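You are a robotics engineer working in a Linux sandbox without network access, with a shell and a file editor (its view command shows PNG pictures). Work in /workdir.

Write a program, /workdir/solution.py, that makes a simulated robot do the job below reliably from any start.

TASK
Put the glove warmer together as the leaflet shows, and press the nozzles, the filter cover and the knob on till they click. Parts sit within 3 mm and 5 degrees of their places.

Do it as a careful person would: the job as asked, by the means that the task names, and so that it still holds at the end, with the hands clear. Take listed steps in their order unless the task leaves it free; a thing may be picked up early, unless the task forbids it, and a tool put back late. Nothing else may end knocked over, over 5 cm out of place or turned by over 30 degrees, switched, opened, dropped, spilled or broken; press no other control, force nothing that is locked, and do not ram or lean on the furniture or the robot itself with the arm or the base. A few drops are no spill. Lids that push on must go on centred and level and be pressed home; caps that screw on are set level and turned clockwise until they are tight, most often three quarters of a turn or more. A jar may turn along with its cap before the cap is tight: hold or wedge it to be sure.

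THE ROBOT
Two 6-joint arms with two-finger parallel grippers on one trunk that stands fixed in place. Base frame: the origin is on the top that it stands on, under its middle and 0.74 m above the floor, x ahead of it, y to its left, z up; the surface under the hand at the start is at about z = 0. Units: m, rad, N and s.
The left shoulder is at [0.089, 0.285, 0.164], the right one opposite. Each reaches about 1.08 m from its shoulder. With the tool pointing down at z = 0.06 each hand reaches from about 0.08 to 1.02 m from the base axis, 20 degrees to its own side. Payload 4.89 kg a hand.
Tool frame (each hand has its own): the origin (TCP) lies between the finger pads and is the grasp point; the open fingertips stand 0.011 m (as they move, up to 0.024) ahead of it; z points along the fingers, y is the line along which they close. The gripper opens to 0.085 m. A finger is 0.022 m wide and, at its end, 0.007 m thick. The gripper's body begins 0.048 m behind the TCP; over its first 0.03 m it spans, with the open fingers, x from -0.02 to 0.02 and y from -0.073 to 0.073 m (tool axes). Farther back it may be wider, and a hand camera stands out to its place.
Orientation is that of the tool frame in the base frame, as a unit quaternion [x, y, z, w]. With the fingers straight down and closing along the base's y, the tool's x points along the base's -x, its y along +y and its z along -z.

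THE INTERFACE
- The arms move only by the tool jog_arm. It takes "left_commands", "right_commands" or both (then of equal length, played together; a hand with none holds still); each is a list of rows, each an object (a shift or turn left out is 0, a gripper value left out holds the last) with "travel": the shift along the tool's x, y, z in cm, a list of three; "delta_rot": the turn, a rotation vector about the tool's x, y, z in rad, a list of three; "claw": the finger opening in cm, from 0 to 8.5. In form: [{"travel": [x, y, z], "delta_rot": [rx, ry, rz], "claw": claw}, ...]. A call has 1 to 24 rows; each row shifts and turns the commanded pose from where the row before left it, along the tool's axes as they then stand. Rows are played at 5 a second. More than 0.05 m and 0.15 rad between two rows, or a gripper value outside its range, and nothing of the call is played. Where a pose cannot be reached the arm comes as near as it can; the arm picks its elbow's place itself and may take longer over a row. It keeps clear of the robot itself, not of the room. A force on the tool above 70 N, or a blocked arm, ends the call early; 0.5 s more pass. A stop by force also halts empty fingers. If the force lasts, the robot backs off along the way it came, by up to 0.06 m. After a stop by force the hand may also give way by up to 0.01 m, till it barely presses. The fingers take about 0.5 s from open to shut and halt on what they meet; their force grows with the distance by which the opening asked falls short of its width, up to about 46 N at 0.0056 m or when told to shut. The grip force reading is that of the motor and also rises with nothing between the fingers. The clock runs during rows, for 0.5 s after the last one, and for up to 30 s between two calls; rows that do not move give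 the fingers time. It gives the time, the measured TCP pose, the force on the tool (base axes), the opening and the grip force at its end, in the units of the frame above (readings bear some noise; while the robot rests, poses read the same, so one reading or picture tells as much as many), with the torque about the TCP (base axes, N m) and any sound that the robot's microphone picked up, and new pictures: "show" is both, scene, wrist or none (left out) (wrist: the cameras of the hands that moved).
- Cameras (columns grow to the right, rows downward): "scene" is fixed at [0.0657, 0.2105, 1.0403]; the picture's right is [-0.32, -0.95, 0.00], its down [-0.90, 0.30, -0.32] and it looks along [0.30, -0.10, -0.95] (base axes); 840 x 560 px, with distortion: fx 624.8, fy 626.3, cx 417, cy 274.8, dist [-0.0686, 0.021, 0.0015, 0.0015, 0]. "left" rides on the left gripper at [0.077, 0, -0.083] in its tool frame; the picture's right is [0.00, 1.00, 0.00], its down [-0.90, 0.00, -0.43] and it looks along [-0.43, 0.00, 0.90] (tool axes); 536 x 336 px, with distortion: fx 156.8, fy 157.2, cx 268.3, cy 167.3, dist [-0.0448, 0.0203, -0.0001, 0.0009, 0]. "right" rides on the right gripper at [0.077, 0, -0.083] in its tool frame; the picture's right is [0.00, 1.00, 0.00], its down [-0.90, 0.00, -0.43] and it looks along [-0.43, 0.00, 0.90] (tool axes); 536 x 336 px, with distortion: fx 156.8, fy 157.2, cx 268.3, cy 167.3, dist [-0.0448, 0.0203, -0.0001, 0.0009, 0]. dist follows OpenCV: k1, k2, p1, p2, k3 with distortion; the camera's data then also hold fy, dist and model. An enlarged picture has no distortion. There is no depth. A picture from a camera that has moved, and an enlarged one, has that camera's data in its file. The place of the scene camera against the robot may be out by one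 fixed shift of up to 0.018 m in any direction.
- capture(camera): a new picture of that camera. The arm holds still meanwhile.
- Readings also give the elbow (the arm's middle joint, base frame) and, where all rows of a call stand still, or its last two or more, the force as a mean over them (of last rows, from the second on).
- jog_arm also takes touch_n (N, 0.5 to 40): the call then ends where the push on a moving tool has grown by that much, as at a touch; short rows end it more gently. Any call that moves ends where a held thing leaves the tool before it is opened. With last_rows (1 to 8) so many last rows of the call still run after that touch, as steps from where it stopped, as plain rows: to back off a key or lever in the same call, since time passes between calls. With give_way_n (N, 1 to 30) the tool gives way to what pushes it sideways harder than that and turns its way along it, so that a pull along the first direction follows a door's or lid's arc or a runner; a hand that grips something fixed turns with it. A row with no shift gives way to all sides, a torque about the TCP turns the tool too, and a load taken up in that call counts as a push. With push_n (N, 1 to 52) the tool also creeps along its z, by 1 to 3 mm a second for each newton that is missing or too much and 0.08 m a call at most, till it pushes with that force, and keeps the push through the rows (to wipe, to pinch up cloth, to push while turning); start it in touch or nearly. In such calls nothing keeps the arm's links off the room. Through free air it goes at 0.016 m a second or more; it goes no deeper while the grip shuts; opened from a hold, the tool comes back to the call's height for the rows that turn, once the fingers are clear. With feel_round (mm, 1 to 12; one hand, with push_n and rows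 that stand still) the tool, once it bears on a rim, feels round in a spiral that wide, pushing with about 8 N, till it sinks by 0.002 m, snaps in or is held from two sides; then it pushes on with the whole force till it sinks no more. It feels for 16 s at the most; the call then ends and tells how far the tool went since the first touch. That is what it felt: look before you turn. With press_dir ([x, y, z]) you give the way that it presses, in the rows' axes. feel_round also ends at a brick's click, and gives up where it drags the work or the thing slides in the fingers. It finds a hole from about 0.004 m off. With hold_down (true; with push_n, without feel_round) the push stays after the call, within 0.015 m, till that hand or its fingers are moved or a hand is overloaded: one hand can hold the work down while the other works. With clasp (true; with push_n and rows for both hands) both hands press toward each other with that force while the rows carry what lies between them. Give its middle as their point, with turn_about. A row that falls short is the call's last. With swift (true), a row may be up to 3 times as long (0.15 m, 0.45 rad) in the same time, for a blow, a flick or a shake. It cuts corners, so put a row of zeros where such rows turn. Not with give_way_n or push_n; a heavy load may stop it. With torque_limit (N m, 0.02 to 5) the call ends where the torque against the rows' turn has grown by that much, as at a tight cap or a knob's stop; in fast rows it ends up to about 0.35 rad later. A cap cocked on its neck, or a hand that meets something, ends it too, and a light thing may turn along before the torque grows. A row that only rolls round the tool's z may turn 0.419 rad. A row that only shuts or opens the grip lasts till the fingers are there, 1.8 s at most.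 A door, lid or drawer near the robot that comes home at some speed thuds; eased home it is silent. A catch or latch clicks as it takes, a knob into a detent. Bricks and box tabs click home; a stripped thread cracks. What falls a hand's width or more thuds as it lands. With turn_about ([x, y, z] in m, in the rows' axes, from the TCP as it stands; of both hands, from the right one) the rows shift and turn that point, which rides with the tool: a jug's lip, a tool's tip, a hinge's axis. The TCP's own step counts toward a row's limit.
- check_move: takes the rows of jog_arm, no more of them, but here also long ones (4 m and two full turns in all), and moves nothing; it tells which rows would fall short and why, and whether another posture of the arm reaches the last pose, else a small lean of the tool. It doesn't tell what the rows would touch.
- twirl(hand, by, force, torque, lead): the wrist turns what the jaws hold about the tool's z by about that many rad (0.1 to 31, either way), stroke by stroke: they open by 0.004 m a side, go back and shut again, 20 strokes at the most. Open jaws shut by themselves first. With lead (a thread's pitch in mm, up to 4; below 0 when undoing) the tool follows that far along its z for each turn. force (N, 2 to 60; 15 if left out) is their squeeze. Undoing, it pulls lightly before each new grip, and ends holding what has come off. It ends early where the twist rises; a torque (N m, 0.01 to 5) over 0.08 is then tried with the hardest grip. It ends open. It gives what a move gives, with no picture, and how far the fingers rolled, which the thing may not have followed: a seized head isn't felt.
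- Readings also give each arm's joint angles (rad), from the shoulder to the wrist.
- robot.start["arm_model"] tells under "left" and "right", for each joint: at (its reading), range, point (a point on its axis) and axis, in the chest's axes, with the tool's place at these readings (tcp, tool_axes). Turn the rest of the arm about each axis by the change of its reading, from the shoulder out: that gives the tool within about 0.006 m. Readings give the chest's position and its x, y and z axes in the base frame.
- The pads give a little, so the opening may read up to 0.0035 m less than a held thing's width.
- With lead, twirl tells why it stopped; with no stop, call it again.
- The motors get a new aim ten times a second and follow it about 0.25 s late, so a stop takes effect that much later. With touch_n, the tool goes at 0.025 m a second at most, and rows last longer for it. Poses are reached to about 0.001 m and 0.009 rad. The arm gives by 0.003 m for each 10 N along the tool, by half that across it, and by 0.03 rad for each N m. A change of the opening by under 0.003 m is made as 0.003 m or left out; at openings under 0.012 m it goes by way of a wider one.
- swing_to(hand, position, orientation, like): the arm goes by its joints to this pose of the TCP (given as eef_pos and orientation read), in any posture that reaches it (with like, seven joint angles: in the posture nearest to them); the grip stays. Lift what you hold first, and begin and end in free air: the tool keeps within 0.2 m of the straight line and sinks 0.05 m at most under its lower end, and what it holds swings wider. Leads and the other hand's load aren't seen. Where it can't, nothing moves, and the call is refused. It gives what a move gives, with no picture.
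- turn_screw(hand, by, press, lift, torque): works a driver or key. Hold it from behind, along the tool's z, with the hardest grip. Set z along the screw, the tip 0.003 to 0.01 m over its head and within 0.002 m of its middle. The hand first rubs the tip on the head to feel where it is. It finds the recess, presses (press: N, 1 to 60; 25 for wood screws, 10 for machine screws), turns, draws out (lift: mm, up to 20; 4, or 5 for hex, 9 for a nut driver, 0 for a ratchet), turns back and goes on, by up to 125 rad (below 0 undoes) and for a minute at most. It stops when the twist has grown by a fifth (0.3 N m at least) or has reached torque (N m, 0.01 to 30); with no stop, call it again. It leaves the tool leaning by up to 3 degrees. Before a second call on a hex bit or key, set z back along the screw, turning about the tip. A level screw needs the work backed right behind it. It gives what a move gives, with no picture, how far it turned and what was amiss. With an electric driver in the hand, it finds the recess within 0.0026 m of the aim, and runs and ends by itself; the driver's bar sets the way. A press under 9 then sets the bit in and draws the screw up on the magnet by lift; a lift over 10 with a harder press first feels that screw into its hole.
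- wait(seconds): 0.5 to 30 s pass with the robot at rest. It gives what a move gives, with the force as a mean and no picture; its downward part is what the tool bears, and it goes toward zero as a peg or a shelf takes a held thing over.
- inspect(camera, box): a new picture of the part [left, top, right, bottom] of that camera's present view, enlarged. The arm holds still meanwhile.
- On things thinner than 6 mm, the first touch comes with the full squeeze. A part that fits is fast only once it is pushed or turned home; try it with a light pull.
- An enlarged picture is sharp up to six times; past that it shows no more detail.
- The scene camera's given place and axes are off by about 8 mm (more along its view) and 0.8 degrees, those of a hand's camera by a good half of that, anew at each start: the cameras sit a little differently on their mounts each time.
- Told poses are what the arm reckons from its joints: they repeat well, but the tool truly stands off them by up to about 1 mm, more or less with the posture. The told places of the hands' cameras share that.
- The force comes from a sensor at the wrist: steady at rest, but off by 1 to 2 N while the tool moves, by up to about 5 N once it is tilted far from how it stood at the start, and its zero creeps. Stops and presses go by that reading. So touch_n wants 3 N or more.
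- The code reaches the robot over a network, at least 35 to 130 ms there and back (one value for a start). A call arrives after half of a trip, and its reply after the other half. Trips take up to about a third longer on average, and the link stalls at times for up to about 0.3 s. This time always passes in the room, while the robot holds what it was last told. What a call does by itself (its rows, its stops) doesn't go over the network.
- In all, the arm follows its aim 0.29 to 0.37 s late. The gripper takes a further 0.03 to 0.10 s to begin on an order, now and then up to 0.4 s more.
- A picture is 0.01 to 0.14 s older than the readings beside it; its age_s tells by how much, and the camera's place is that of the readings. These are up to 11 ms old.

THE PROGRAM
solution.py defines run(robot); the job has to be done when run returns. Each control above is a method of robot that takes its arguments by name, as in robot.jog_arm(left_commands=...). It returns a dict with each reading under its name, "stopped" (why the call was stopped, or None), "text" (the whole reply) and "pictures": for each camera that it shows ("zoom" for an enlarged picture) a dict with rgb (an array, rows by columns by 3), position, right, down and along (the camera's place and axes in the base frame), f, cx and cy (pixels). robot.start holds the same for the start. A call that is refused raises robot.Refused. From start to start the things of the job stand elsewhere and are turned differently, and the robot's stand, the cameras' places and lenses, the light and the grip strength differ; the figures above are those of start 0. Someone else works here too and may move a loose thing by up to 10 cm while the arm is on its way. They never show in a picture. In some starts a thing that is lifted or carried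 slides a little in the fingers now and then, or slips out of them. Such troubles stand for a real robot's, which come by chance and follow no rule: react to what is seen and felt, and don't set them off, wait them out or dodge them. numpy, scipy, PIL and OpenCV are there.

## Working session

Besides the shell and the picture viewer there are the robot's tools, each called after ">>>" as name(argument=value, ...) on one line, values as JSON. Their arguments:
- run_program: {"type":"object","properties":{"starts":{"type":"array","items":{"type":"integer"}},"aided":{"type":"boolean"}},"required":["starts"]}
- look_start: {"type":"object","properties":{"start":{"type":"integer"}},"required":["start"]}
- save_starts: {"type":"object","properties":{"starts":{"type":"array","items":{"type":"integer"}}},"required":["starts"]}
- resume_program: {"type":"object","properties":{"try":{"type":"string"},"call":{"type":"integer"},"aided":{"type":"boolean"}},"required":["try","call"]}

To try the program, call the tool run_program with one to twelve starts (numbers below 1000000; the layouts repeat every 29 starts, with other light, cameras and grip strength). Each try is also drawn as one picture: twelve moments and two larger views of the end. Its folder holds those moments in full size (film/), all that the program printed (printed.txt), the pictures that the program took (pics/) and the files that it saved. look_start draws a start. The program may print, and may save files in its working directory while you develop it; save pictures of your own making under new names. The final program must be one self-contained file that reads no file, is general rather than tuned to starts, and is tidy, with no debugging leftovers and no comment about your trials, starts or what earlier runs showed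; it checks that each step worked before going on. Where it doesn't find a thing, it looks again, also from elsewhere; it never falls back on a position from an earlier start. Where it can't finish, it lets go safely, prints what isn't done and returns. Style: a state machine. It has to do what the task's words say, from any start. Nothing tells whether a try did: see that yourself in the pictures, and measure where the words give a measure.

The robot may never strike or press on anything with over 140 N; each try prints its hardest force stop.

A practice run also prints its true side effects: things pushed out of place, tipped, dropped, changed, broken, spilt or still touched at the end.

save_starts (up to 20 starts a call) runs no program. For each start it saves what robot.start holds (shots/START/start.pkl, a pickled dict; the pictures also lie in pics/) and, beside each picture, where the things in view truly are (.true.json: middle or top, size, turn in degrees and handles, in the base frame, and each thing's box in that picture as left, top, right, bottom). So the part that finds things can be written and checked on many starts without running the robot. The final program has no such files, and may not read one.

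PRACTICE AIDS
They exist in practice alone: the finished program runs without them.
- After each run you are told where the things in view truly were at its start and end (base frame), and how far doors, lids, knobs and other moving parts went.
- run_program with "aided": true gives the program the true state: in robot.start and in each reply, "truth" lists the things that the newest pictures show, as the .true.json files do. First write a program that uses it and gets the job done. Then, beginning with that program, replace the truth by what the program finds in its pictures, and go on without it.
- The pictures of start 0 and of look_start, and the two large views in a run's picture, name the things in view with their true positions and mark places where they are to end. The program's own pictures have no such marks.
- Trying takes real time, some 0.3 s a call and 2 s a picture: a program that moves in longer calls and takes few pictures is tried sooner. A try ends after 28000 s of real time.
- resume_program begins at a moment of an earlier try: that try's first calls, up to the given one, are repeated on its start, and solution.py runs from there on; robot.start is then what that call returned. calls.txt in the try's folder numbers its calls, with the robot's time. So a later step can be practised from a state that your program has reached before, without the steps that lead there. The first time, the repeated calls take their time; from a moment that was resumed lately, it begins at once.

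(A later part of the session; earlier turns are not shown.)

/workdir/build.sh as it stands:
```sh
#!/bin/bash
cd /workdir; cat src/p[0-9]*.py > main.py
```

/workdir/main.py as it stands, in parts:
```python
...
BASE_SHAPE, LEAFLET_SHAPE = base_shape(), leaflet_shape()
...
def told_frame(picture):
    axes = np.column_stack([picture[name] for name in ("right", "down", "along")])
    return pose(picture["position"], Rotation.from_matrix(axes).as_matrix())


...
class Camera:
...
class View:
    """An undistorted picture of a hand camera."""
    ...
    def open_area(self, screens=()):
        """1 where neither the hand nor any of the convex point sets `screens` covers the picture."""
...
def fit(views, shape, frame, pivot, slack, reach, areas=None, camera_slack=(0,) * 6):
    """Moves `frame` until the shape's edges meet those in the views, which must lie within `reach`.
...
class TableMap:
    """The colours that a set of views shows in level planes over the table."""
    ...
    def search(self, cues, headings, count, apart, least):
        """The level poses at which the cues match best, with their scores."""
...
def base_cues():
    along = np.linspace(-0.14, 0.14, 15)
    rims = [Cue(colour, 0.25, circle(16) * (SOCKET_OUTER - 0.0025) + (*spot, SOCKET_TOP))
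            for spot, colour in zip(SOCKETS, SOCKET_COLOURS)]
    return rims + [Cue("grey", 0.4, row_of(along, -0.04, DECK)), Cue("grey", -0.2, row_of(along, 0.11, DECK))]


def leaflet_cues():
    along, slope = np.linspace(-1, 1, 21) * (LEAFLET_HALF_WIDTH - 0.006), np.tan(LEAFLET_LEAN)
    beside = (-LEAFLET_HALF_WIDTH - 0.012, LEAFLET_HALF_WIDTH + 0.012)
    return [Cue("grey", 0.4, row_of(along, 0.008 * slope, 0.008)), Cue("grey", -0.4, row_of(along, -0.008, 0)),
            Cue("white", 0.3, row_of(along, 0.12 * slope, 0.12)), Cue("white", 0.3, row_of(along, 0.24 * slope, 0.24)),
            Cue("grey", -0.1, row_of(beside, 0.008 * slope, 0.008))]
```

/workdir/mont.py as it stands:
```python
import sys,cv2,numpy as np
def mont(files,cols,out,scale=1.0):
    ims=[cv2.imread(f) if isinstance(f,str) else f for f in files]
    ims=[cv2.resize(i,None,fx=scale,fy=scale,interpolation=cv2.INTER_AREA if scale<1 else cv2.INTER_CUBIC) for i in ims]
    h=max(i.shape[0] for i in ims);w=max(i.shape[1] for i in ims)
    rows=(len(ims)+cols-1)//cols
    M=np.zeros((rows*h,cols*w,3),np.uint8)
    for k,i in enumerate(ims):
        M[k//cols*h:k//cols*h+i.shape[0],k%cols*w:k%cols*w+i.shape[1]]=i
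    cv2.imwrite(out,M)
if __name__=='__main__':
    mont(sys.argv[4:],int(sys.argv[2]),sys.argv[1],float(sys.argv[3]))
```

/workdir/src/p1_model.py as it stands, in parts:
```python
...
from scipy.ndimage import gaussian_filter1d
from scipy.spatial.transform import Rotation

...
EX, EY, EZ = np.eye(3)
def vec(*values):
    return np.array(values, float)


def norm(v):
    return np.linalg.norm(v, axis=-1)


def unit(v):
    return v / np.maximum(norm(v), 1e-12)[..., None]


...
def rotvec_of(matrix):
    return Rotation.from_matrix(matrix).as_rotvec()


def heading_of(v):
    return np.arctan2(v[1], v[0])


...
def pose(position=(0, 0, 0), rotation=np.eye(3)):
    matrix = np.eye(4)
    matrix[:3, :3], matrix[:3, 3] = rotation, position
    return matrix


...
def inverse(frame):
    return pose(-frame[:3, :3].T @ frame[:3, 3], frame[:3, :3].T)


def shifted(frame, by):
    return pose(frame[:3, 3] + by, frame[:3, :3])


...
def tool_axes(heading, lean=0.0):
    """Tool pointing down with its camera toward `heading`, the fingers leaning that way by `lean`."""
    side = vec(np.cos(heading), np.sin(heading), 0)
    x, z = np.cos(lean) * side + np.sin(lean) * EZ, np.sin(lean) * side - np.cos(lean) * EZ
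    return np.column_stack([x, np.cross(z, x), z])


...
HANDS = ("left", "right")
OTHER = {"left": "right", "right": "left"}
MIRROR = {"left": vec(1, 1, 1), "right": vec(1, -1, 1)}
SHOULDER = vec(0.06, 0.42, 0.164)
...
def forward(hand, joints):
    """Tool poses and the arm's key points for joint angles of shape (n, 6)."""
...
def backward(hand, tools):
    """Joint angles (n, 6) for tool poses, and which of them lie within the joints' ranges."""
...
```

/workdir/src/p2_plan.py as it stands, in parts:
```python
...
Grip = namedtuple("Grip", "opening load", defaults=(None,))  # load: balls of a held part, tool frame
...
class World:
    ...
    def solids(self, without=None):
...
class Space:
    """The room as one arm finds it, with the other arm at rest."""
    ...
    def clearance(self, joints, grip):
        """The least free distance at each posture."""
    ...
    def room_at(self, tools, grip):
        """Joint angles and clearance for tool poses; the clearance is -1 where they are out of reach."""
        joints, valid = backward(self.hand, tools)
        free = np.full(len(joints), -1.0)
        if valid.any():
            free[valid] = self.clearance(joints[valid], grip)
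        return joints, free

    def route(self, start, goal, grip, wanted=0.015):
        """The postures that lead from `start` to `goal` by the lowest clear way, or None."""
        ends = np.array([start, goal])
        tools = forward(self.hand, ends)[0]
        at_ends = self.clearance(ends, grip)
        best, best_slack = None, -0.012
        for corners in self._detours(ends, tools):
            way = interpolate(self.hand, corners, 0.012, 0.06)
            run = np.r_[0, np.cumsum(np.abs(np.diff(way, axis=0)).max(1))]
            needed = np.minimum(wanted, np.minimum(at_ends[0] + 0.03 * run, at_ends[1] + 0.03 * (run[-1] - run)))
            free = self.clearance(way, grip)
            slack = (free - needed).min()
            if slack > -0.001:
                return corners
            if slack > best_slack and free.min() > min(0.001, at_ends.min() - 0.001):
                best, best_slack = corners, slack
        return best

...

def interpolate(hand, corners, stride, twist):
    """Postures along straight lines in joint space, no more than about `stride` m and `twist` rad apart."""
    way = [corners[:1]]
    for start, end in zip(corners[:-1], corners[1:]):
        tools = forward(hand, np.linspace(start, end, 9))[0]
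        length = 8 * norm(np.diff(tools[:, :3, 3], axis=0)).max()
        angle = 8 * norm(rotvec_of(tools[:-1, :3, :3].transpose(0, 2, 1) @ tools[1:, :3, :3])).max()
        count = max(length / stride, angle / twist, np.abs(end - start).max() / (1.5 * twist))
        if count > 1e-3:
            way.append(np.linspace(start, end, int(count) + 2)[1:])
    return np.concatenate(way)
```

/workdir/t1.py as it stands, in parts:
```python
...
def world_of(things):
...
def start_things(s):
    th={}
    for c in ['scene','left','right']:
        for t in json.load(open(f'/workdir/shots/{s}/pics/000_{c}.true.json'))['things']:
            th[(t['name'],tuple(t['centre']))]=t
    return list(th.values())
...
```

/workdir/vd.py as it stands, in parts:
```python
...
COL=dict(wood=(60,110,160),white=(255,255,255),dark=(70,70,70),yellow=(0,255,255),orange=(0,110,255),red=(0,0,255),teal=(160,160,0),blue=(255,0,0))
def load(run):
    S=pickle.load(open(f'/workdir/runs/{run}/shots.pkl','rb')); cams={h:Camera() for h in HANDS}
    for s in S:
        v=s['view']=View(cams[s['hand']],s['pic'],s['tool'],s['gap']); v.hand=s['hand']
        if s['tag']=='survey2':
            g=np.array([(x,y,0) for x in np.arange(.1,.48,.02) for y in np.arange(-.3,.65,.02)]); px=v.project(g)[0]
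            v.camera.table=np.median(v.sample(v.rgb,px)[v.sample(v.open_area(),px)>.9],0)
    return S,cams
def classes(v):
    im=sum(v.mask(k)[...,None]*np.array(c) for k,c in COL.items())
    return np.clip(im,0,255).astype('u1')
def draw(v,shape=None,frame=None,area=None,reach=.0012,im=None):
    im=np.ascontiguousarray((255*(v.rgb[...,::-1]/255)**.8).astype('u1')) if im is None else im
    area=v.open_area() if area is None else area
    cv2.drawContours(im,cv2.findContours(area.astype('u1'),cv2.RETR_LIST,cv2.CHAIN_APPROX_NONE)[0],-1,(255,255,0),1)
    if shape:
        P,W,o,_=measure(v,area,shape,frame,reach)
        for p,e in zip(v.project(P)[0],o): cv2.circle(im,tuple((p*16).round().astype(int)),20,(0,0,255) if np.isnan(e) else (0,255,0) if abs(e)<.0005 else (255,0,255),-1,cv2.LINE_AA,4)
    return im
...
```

```bash
cd /workdir; python3 - <<'E'
p='/workdir/src/p2_plan.py'; s=open(p).read()
a=s.index("    def route(self"); b=s.index("def interpolate(")
s=s[:a]+'''    def route(self, start, goal, grip):
        """The postures that lead from `start` to `goal` by a short, clear way, or None."""
        ends = np.array([start, goal])
        at_ends = self.clearance(ends, grip)
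        stops = self._stops(ends)
        for wanted in (0.015, 0.005):
            def clear(postures):
                from_ends = np.abs(postures[:, None] - ends).max(2)
                needed = np.minimum(wanted, (at_ends - 0.002 + 2 * wanted * from_ends).min(1))
                return self.clearance(postures, grip) > needed

            nodes = np.vstack([ends, stops[clear(stops)]])
            tcp = forward(self.hand, nodes)[0][:, :3, 3]
            costs = norm(tcp[:, None] - tcp) + 0.15 * norm(nodes[:, None] - nodes) + 0.02
            passed = set()
            for _ in range(500):
                before, path = dijkstra(costs, indices=1, return_predecessors=True)[1], [0]
                while before[path[-1]] >= 0:
                    path.append(before[path[-1]])
                if path[-1] != 1:
                    break
                for leg in (leg for leg in zip(path, path[1:]) if leg not in passed):
                    if not clear(interpolate(self.hand, nodes[list(leg)], 0.012, 0.06)).all():
                        costs[leg] = costs[leg[::-1]] = 0
                        break
                    passed.add(leg)
                else:
                    return nodes[path]
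        return None

    def _stops(self, ends):
        """Postures to pass through: above both ends, and scattered over the way between them."""
        tools = forward(self.hand, ends)[0]
        outward = unit((tools[:, :3, 3] - SHOULDER * MIRROR[self.hand]) * vec(1, 1, 0))
        stops = [shifted(tool, rise * EZ + out * away) for tool, away in zip(tools, outward)
                 for rise, out in ((0.025, 0), (0.05, 0), (0.09, 0), (0.14, 0), (0.2, 0), (0.28, 0), (0.1, 0.06), (0.2, 0.1))]
        rng = np.random.default_rng(0)
        for share in rng.uniform(size=40):
            tool = forward(self.hand, ends[0] + share * (ends[1] - ends[0]))[0][0]
            place = tool[:3, 3] + rng.uniform(0, 0.2) * (outward.mean(0) * rng.uniform(-0.3, 1) + EZ * rng.uniform(0.3, 1.3))
            stops.append(pose(place, tool_axes(heading_of(tool[:3, 0]), rng.uniform(0, 0.5))))
        joints, valid = backward(self.hand, stops)
        return joints[valid]


'''+s[b:]
open(p,'w').write(s)
p='/workdir/src/p1_model.py'; s=open(p).read()
s=s.replace("from scipy.spatial","from scipy.sparse.csgraph import dijkstra\nfrom scipy.spatial")
open(p,'w').write(s)
E
./build.sh; cat > t3.py <<'E'
from t1 import *
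PARK={h:backward(h,pose(vec(.7,.42,.42)*MIRROR[h],tool_axes(np.pi)))[0][0] for h in HANDS}
PARK['right']=backward('right',pose(vec(.45,-.5,.35),tool_axes(np.pi)))[0][0]
rng=np.random.default_rng(1); out=[]
for s in range(0,29,2):
    w=world_of(start_things(s))
    for h in HANDS:
        sp=Space(h,w.solids(),PARK[OTHER[h]])
        T=[pose((rng.uniform(.1,.5),rng.uniform(-.25,.55),rng.uniform(.05,.2)),tool_axes(rng.uniform(0,6.28),rng.uniform(-.5,1))) for _ in range(400)]
        q,f=sp.room_at(T,Grip(.06)); q=q[f>.004]
        for i in range(2):
            t=time.time(); r=sp.route(q[2*i],q[2*i+1],Grip(.06)); out.append((0 if r is None else len(r),round(time.time()-t,1)))
print(out)
E
python3 t3.py
python3 - <<'E'
s=open('/workdir/vd.py').read()
a=s.index("def load("); b=s.index("def classes")
s=s[:a]+'''def load(run):
    S=pickle.load(open(f'/workdir/runs/{run}/shots.pkl','rb'))
    if isinstance(S,dict): S,cams=S['shots'],{h:Camera(c.mount,c.lens) for h,c in S['cams'].items()}
    else:
        st=pickle.load(open(f'/workdir/shots/{run.split("start")[1]}/start.pkl','rb'))
        cams={h:Camera(inverse(pose(st[h+'_eef_pos'],Rotation.from_quat(st[h+'_orientation']).as_matrix()))@told_frame(st['pictures'][h]),st['pictures'][h]) for h in HANDS}
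        for h in HANDS: s=[s for s in S if s['tag']=='survey2' and s['hand']==h][0]; View(cams[h],s['pic'],s['gap'])
    for s in S: v=s['view']=View(cams[s['hand']],s['pic'],s['gap']); v.hand=s['hand']
    return S,cams
'''+s[b:]
open('/workdir/vd.py','w').write(s)
E
cat > an9.py <<'E'
from vd import *
for r in ('014_start8','014_start27'):
    S,c=load(r); V=[s['view'] for s in S if s['tag'] in('over','wide')]; A=[v.open_area() for v in V]
    w=world_of([t for s in S for t in s['truth']])
    def err(f,g): d=inverse(g)@f; return (d[:3,3]*1000).round(1),np.degrees(rotvec_of(d[:3,:3])).round(2)
    t=time.time(); M=TableMap(V,A)
    B=M.search(base_cues(),np.radians(np.arange(0,360,4)),2,.05,.1); print([(err(f,w.base),s) for f,s in B],time.time()-t)
    L=M.search(leaflet_cues(),np.radians(np.arange(-130,-49,2)),2,.05,.1); print([(err(f,w.leaflet),s) for f,s in L],time.time()-t)
    b=fit(V,BASE_SHAPE,B[0][0],B[0][0],(.01,.01,0,0,0,.05),.012,A,(.005,)*3+(.01,)*3); print(err(b.frame,w.base),b[1:],err(c['right'].correction,pose()))
    for h in ('right','left'):
        c[h].correction=pose(); U=[s['view'] for s in S if s['tag']=='base' and s['hand']==h]
        t=time.time(); f=fit(U,BASE_SHAPE,b.frame,b.frame,(.01,.01,0,0,0,.05),.012,None,(.005,)*3+(.01,)*3); print(h,err(f.frame,w.base),f[1:],err(c[h].correction,pose()),time.time()-t)
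        for u in U: g=fit([u],BASE_SHAPE,f.frame,f.frame,(.002,.002,.002,0,0,.01),.002); print('   ',err(g.frame,f.frame),np.round(g[1:],2))
    l=fit(V,LEAFLET_SHAPE,L[0][0],L[0][0],(.02,.02,0,0,0,.05),.015,A); print(err(l.frame,w.leaflet),l[1:])
ims=[draw(v,LEAFLET_SHAPE,l.frame,reach=.006) for v in V]+[draw(u,BASE_SHAPE,f.frame) for u in U]
mont(ims,3,'w/a.png',1)
E
python3 an9.py
```

```text
[(3, 0.6), (2, 0.0), (3, 0.1), (2, 0.0), (2, 0.0), (3, 0.2), (2, 0.0), (2, 0.0), (2, 0.0), (3, 0.1), (2, 0.0), (3, 0.1), (2, 0.0), (3, 0.1), (3, 0.1), (4, 0.2), (2, 0.0), (2, 0.0), (2, 0.0), (2, 0.0), (2, 0.0), (2, 0.0), (2, 0.0), (2, 0.0), (2, 0.0), (2, 0.0), (2, 0.0), (3, 0.1), (3, 0.0), (2, 0.0), (3, 0.2), (3, 0.2), (2, 0.0), (2, 0.0), (2, 0.0), (2, 0.0), (3, 0.1), (4, 0.4), (2, 0.0), (2, 0.0), (4, 2.2), (2, 0.0), (2, 0.0), (2, 0.0), (3, 0.1), (2, 0.0), (4, 0.6), (3, 0.2), (4, 0.8), (2, 0.0), (3, 0.1), (2, 0.0), (2, 0.0), (2, 0.0), (2, 0.0), (2, 0.0), (2, 0.0), (2, 0.0), (2, 0.0), (0, 1.6)]
[((array([ 0.8, -1.2,  0. ]), array([ 0.,  0., -1.])), np.float32(1.0577986)), ((array([14.6, 49.1,  0. ]), array([ 0.,  0., 23.])), np.float32(0.5310258))] 2.3711273670196533
[((array([ 7.1, -0.3,  0. ]), array([0., 0., 1.])), np.float32(0.7416201)), ((array([-45.1,   1. ,   0. ]), array([0., 0., 1.])), np.float32(0.6283305))] 3.01768159866333
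(array([ 0.2, -0.2,  0. ]), array([ 0.  ,  0.  , -0.54])) (np.float64(0.8583756345177666), 1.0) (array([ 1. , -3.4, -0.5]), array([-1.21, -0.01,  0.13]))
right (array([ 0.4, -0.2,  0. ]), array([ 0.  ,  0.  , -0.41])) (np.float64(0.8346666666666667), 1.0) (array([ 1.8,  0. , -1.1]), array([-0.8 , -0.19,  0.07])) 0.3498070240020752
    (array([ 0.1,  0.1, -0.1]), array([ 0.  ,  0.  , -0.01])) [0.71 0.94]
    (array([-0.4, -0.2, -0.1]), array([ 0.  ,  0.  , -0.21])) [0.86 0.58]
    (array([0. , 0. , 0.2]), array([0.  , 0.  , 0.02])) [0.94 1.  ]
    (array([-0. , -0.1, -0.1]), array([0.  , 0.  , 0.04])) [0.81 0.77]
left (array([0.3, 0.8, 0. ]), array([ 0.  ,  0.  , -0.53])) (np.float64(0.7181663837011885), 1.0) (array([ 0.8,  5.4, -2.1]), array([ 0.56, -0.48, -0.07])) 0.3510291576385498
    (array([-0., -0.,  0.]), array([0.  , 0.  , 0.04])) [0.52 0.71]
    (array([-0. , -0. , -0.1]), array([ 0.  ,  0.  , -0.01])) [0.77 1.  ]
    (array([ 0.1, -0.1,  0.2]), array([0.  , 0.  , 0.04])) [0.75 0.87]
    (array([-0.,  0.,  0.]), array([ 0.  ,  0.  , -0.03])) [0.8  0.86]
(array([1.6, 2.4, 0. ]), array([0.  , 0.  , 0.73])) (np.float64(0.7669902912621359), 0.3888888888888889)
[((array([ 4.1, -2.9,  0. ]), array([0., 0., 0.])), np.float32(0.97407144)), ((array([10.3, 49.4,  0. ]), array([ 0.,  0., 24.])), np.float32(0.57418835))] 2.333068370819092
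[((array([-7.7, -2.8,  0. ]), array([ 0.,  0., -2.])), np.float32(0.67794544)), ((array([-68.2,  -1.2,   0. ]), array([ 0.,  0., -2.])), np.float32(0.57902956))] 2.978123903274536
(array([ 1.2, -0.1,  0. ]), array([ 0.  ,  0.  , -0.21])) (np.float64(0.7722873153336729), 1.0) (array([-1.5, -3.7,  1.6]), array([-0.48, -0.4 ,  0.18]))
right (array([1.3, 0.2, 0. ]), array([0.  , 0.  , 0.05])) (np.float64(0.7640249332146037), 1.0) (array([-1.7,  0.2,  1. ]), array([ 0.05, -0.23, -0.01])) 0.35422301292419434
    (array([ 0.1, -0. , -0.3]), array([0.  , 0.  , 0.03])) [0.63 0.92]
    (array([-0.2,  0.1, -0.3]), array([ 0.,  0., -0.])) [0.67 0.57]
    (array([ 0. , -0. ,  0.3]), array([ 0.  ,  0.  , -0.01])) [0.97 1.  ]
    (array([-0.1,  0.1, -0.1]), array([ 0.  ,  0.  , -0.01])) [0.72 0.79]
left (array([0.1, 1. , 0. ]), array([ 0.  ,  0.  , -1.25])) (np.float64(0.7126537785588752), 0.9327485380116959) (array([-3.2,  0.9,  3.3]), array([ 0.07, -0.61,  0.84])) 0.3422708511352539
    (array([0. , 0.1, 0.4]), array([0.  , 0.  , 0.03])) [0.49 0.73]
    (array([-0.1, -0. , -0.2]), array([ 0.,  0., -0.])) [0.8  0.92]
    (array([ 0. , -0. ,  0.1]), array([0., 0., 0.])) [0.78 0.91]
    (array([ 0.1, -0.1,  0. ]), array([0.  , 0.  , 0.04])) [0.75 0.76]
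(array([0.8, 1.9, 0. ]), array([ 0.  ,  0.  , -0.25])) (np.float64(0.7971014492753623), 0.2638888888888889)
```

View /workdir/w/a.png

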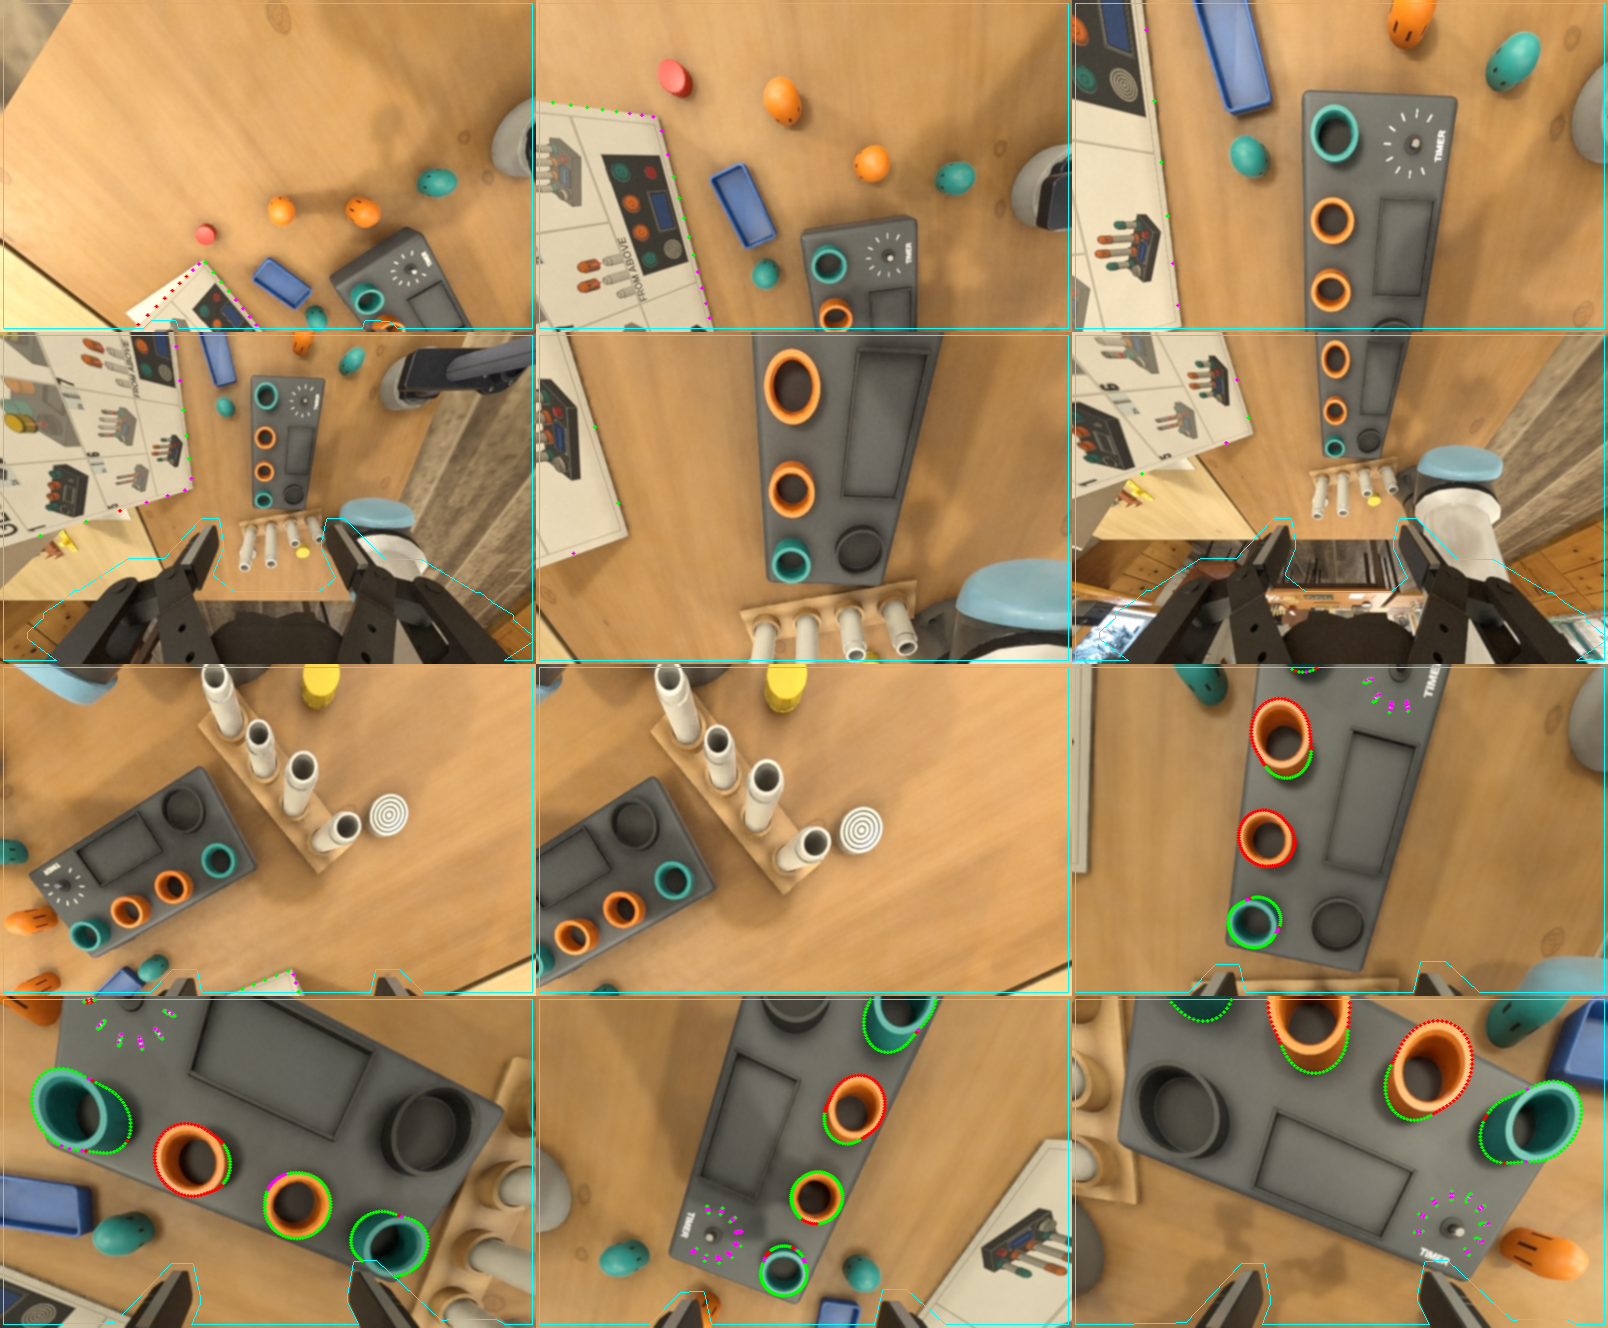

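```bash
cd /workdir; ls; wc -l src/*.py *.py; cat build.sh; cat src/p1_model.py
```

```text
__pycache__
aided.py
an1.py
an2.py
an3.py
an4.py
an5.py
an6.py
an7.py
an8.py
an9.py
ba.py
build.sh
col1.py
dev.py
kin.py
main.py
mont.py
pics
runs
shots
solution.py
src
start0
sv.py
t1.py
t2.py
t3.py
tr.py
vd.py
w
   233 src/p1_model.py
   202 src/p2_plan.py
    72 src/p3_motion.py
   348 src/p4_vision.py
   143 aided.py
    16 an1.py
    13 an2.py
    18 an3.py
    19 an4.py
    33 an5.py
     6 an6.py
    23 an7.py
    10 an8.py
    16 an9.py
    80 ba.py
    44 col1.py
    32 dev.py
    60 kin.py
   855 main.py
    12 mont.py
     3 solution.py
     8 sv.py
    46 t1.py
    20 t2.py
    13 t3.py
    14 tr.py
    33 vd.py
  2372 total
#!/bin/bash
cd /workdir; cat src/p[0-9]*.py > main.py
"""Assembles the glove warmer in the leaflet's order, guided by the hand cameras and the wrist force."""
from collections import namedtuple
from dataclasses import dataclass, field
from enum import Enum, auto

import cv2
import numpy as np
from scipy.ndimage import gaussian_filter1d
from scipy.sparse.csgraph import dijkstra
from scipy.spatial.transform import Rotation

# ---------------------------------------------------------------------------------------------
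# Geometry
# ---------------------------------------------------------------------------------------------
EX, EY, EZ = np.eye(3)


def vec(*values):
    return np.array(values, float)


def norm(v):
    return np.linalg.norm(v, axis=-1)


def unit(v):
    return v / np.maximum(norm(v), 1e-12)[..., None]


def turn(rotvec):
    return Rotation.from_rotvec(rotvec).as_matrix()


def rotvec_of(matrix):
    return Rotation.from_matrix(matrix).as_rotvec()


def heading_of(v):
    return np.arctan2(v[1], v[0])


def wrap(angle):
    return (angle + np.pi) % (2 * np.pi) - np.pi


def pose(position=(0, 0, 0), rotation=np.eye(3)):
    matrix = np.eye(4)
    matrix[:3, :3], matrix[:3, 3] = rotation, position
    return matrix


def flat_pose(x, y, z=0.0, heading=0.0):
    return pose((x, y, z), turn(heading * EZ))


def inverse(frame):
    return pose(-frame[:3, :3].T @ frame[:3, 3], frame[:3, :3].T)


def shifted(frame, by):
    return pose(frame[:3, 3] + by, frame[:3, :3])


def apply(frame, points):
    return points @ frame[:3, :3].T + frame[:3, 3]


def tool_axes(heading, lean=0.0):
    """Tool pointing down with its camera toward `heading`, the fingers leaning that way by `lean`."""
    side = vec(np.cos(heading), np.sin(heading), 0)
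    x, z = np.cos(lean) * side + np.sin(lean) * EZ, np.sin(lean) * side - np.cos(lean) * EZ
    return np.column_stack([x, np.cross(z, x), z])


def circle(count):
    angles = np.arange(count) * 2 * np.pi / count
    return np.column_stack([np.cos(angles), np.sin(angles), np.zeros(count)])


# ---------------------------------------------------------------------------------------------
# The product: sizes in m. A part's frame lies in the middle of its foot, with z along its axis.
# The base's frame lies under its middle, with x along the row of sockets toward the timer.
# ---------------------------------------------------------------------------------------------
BASE_HALF = (0.150, 0.076)
DECK = 0.055
SOCKETS = [(x, 0.041) for x in (-0.111, -0.037, 0.037, 0.111)]
SOCKET_COLOURS = ("teal", "orange", "orange", "teal")
SOCKET_OUTER, SOCKET_INNER, SOCKET_TOP, SOCKET_CHAMFER = 0.0215, 0.0164, 0.079, 0.002
WELL, WELL_INNER, WELL_OUTER, WELL_TOP = (-0.0995, -0.0355), 0.025, 0.028, 0.067
SHAFT, SHAFT_RADIUS, SHAFT_TOP = (0.108, -0.036), 0.003, 0.068
FRAME, FRAME_HALF, FRAME_TOP = (0.008, -0.037), (0.054, 0.029), 0.060
TRAY_HALF, TRAY_CORNER = (0.050, 0.025), 0.005
NECK_RADIUS, BORE = 0.0128, 0.0098
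DOME = 0.025
COVER_RINGS, COVER_RING_WIDTH = (0.0048, 0.0093, 0.0138, 0.0183, 0.0228), 0.0018

# reach: how far above the part's foot the lowest corner of a fingertip lies in the usual grip.
Kind = namedtuple("Kind", "name colour radius height reach")
FILTER = Kind("air filter", "yellow", 0.023, 0.028, 0.015)
COVER = Kind("filter cover", "white", 0.028, 0.020, 0.004)
KNOB = Kind("timer knob", "red", 0.016, 0.020, 0.004)
TRAY = Kind("drip tray", "blue", 0.025, 0.020, 0.008)
LONG_TUBE = Kind("long tube", "white", 0.015, 0.154, 0.112)
SHORT_TUBE = Kind("short tube", "white", 0.015, 0.099, 0.057)
ORANGE_NOZZLE = Kind("orange nozzle", "orange", 0.019, 0.060, 0.010)
TEAL_NOZZLE = Kind("teal nozzle", "teal", 0.019, 0.048, 0.006)
TUBES = (LONG_TUBE, SHORT_TUBE)
NOZZLES = (ORANGE_NOZZLE, TEAL_NOZZLE)
NECK = 0.014

# seat: the part's foot when it is home; mouth: the height of its foot where it begins to enter.
Step = namedtuple("Step", "kind spot seat mouth clicks")
STEPS = (
    Step(FILTER, WELL, DECK, WELL_TOP, False),
    Step(COVER, WELL, WELL_TOP + 0.002, DECK + FILTER.height, True),
    Step(KNOB, SHAFT, DECK + 0.002, SHAFT_TOP, True),
    Step(TRAY, FRAME, DECK, FRAME_TOP, False),
    *(Step(LONG_TUBE, SOCKETS[i], DECK, SOCKET_TOP, False) for i in (2, 1)),
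    *(Step(SHORT_TUBE, SOCKETS[i], DECK, SOCKET_TOP, False) for i in (3, 0)),
    *(Step(ORANGE_NOZZLE, SOCKETS[i], DECK + LONG_TUBE.height - NECK, DECK + LONG_TUBE.height, True)
      for i in (1, 2)),
    *(Step(TEAL_NOZZLE, SOCKETS[i], DECK + SHORT_TUBE.height - NECK, DECK + SHORT_TUBE.height, True)
      for i in (0, 3)),
)

LEAFLET_HALF_WIDTH, LEAFLET_DEPTH, LEAFLET_HEIGHT, LEAFLET_LEAN = 0.21, 0.193, 0.265, np.radians(28)

# ---------------------------------------------------------------------------------------------
# The robot. The right arm is the mirror image of the left one.
# ---------------------------------------------------------------------------------------------
HANDS = ("left", "right")
OTHER = {"left": "right", "right": "left"}
MIRROR = {"left": vec(1, 1, 1), "right": vec(1, -1, 1)}
SHOULDER = vec(0.06, 0.42, 0.164)
UPPER_ARM, FOREARM, WRIST_OFFSET, WRIST_LINK, HAND_LENGTH = 0.425, 0.392, 0.134, 0.1, 0.242
SHOULDER_BULGE = 0.082  # radius of the housing at the root of the upper arm
JOINT_LOW = vec(-2.9, -0.85, 0.25, -1.1, 0.35, -3.0)
JOINT_HIGH = vec(2.9, 1.9, 2.66, 4.7, 2.79, 3.0)
FULL_OPENING = 0.085
CAMERA_IN_TOOL = pose((0.0771, 0, -0.0832), vec((0, -0.9034, -0.4288), (1, 0, 0), (0, -0.4288, 0.9034)))


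def forward(hand, joints):
    """Tool poses and the arm's key points for joint angles of shape (n, 6)."""
    q = np.atleast_2d(joints).T[..., None]
    out = np.cos(q[0]) * EX - np.sin(q[0]) * EY
    across = np.cross(EZ, out)

    def link(angle):
        return np.sin(angle) * out + np.cos(angle) * EZ

    pitch = q[1] + q[2] - q[3] + np.pi / 2
    elbow = SHOULDER + UPPER_ARM * link(q[1])
    wrist = elbow + FOREARM * link(q[1] + q[2])
    centre = wrist - WRIST_OFFSET * across + WRIST_LINK * link(pitch)
    z = np.sin(q[4]) * link(pitch + np.pi / 2) - np.cos(q[4]) * across
    x = np.sin(q[5]) * np.cross(z, link(pitch)) - np.cos(q[5]) * link(pitch)
    m = MIRROR[hand]
    tools = np.tile(np.eye(4), (len(z), 1, 1))
    tools[:, :3] = np.stack([x * m, np.cross(z * m, x * m), z * m, (centre + HAND_LENGTH * z) * m], -1)
    return tools, (across * m, elbow * m, wrist * m, centre * m)


def backward(hand, tools):
    """Joint angles (n, 6) for tool poses, and which of them lie within the joints' ranges."""
    tools = np.asarray(tools).reshape(-1, 4, 4)
    x, z, tcp = (tools[:, :3, column] * MIRROR[hand] for column in (0, 2, 3))
    centre = tcp - HAND_LENGTH * z - SHOULDER
    radius = norm(centre[:, :2])
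    swing = np.arctan2(centre[:, 1], centre[:, 0]) + np.arcsin(np.minimum(WRIST_OFFSET / radius, 1))
    out = np.cos(swing)[:, None] * EX + np.sin(swing)[:, None] * EY
    pitch = np.arctan2((z * out).sum(1), z[:, 2]) % (2 * np.pi) - np.pi / 2
    link = np.sin(pitch)[:, None] * out + np.cos(pitch)[:, None] * EZ
    wrist = centre - WRIST_LINK * link
    far, high = (wrist * out).sum(1), wrist[:, 2]
    bend = (far ** 2 + high ** 2 - UPPER_ARM ** 2 - FOREARM ** 2) / (2 * UPPER_ARM * FOREARM)
    elbow = np.arccos(np.clip(bend, -1, 1))
    lift = np.arctan2(far, high) - np.arctan2(FOREARM * np.sin(elbow), UPPER_ARM + FOREARM * np.cos(elbow))
    joints = np.column_stack([
        -swing, lift, elbow, lift + elbow + np.pi / 2 - pitch,
        np.arccos(np.clip(-(z * np.cross(EZ, out)).sum(1), -1, 1)),
        np.arctan2((x * np.cross(z, link)).sum(1), -(x * link).sum(1))])
    return joints, (radius > WRIST_OFFSET + 0.02) & ((joints > JOINT_LOW) & (joints < JOINT_HIGH)).all(1)


def fingertip(opening):
    """How far the fingertips stand ahead of the TCP."""
    return np.sqrt(0.0575 ** 2 - (opening / 2 - 0.0055) ** 2) - 0.033


PAD_BALLS = 12


def hand_balls(opening):
    """Balls (x, y, z, radius) that fill the hand, in the tool frame; those of the pads come first."""
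    half, tip = opening / 2, fingertip(opening)
    balls = [(x * wide, side * (half + radius), tip - back, radius)
             for wide, back, radius in ((0.0075, 0.0035, 0.0035), (0.004, 0.015, 0.0075), (0.004, 0.029, 0.0075))
             for x in (-1, 1) for side in (-1, 1)]
    for side in (-1, 1):
        balls += [(0, side * (half + 0.016), tip - 0.049, 0.016), (0, side * 0.018, -0.069, 0.021),
                  (0, side * (0.043 + 0.15 * opening), -0.058, 0.018),
                  (0, side * (0.040 + 0.15 * opening), -0.078, 0.016)]
    balls += [(0, 0, z, 0.040) for z in (-0.118, -0.15, -0.18, -0.21)]
    balls += [(-0.044, 0, -0.092, 0.017), (-0.044, 0, -0.11, 0.017), (0.081, 0, -0.094, 0.024)]
    return np.array(balls)


def part_balls(kind):
    """Balls that fill a part, in its own frame."""
    if kind is TRAY:
        return np.array([(x, y, 0.01, 0.012) for x in np.linspace(-0.04, 0.04, 5) for y in (-0.015, 0.015)])
    if kind.height < 2 * kind.radius:
        r = kind.height / 2
        return np.array([(x, y, r, r) for x, y, _ in circle(8) * (kind.radius - r)])
    count = int(kind.height / kind.radius) + 1
    return np.array([(0, 0, z, kind.radius) for z in np.linspace(kind.radius, kind.height - kind.radius, count)])


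def arm_rods(hand, joints):
    """The arm's links as rods (start, end, radius), from the foot to the wrist."""
    tools, (across, elbow, wrist, centre) = forward(hand, joints)
    shoulder = np.broadcast_to(SHOULDER * MIRROR[hand], across.shape)
    z = tools[:, :3, 2]
    return tools, [
        (shoulder - 0.12 * EZ, shoulder + 0.02 * EZ, 0.068),
        (shoulder - 0.038 * across, shoulder - 0.158 * across, 0.061),
        (shoulder - 0.138 * across, elbow - 0.138 * across, 0.05),
        (elbow - 0.01 * across, elbow - 0.15 * across, 0.058),
        (elbow - 0.007 * across, wrist - 0.007 * across, 0.042),
        (wrist + 0.013 * across, wrist - WRIST_OFFSET * across, 0.042),
        (wrist - WRIST_OFFSET * across, centre, 0.042),
        (centre - 0.025 * z, centre + 0.03 * z, 0.042)]
```

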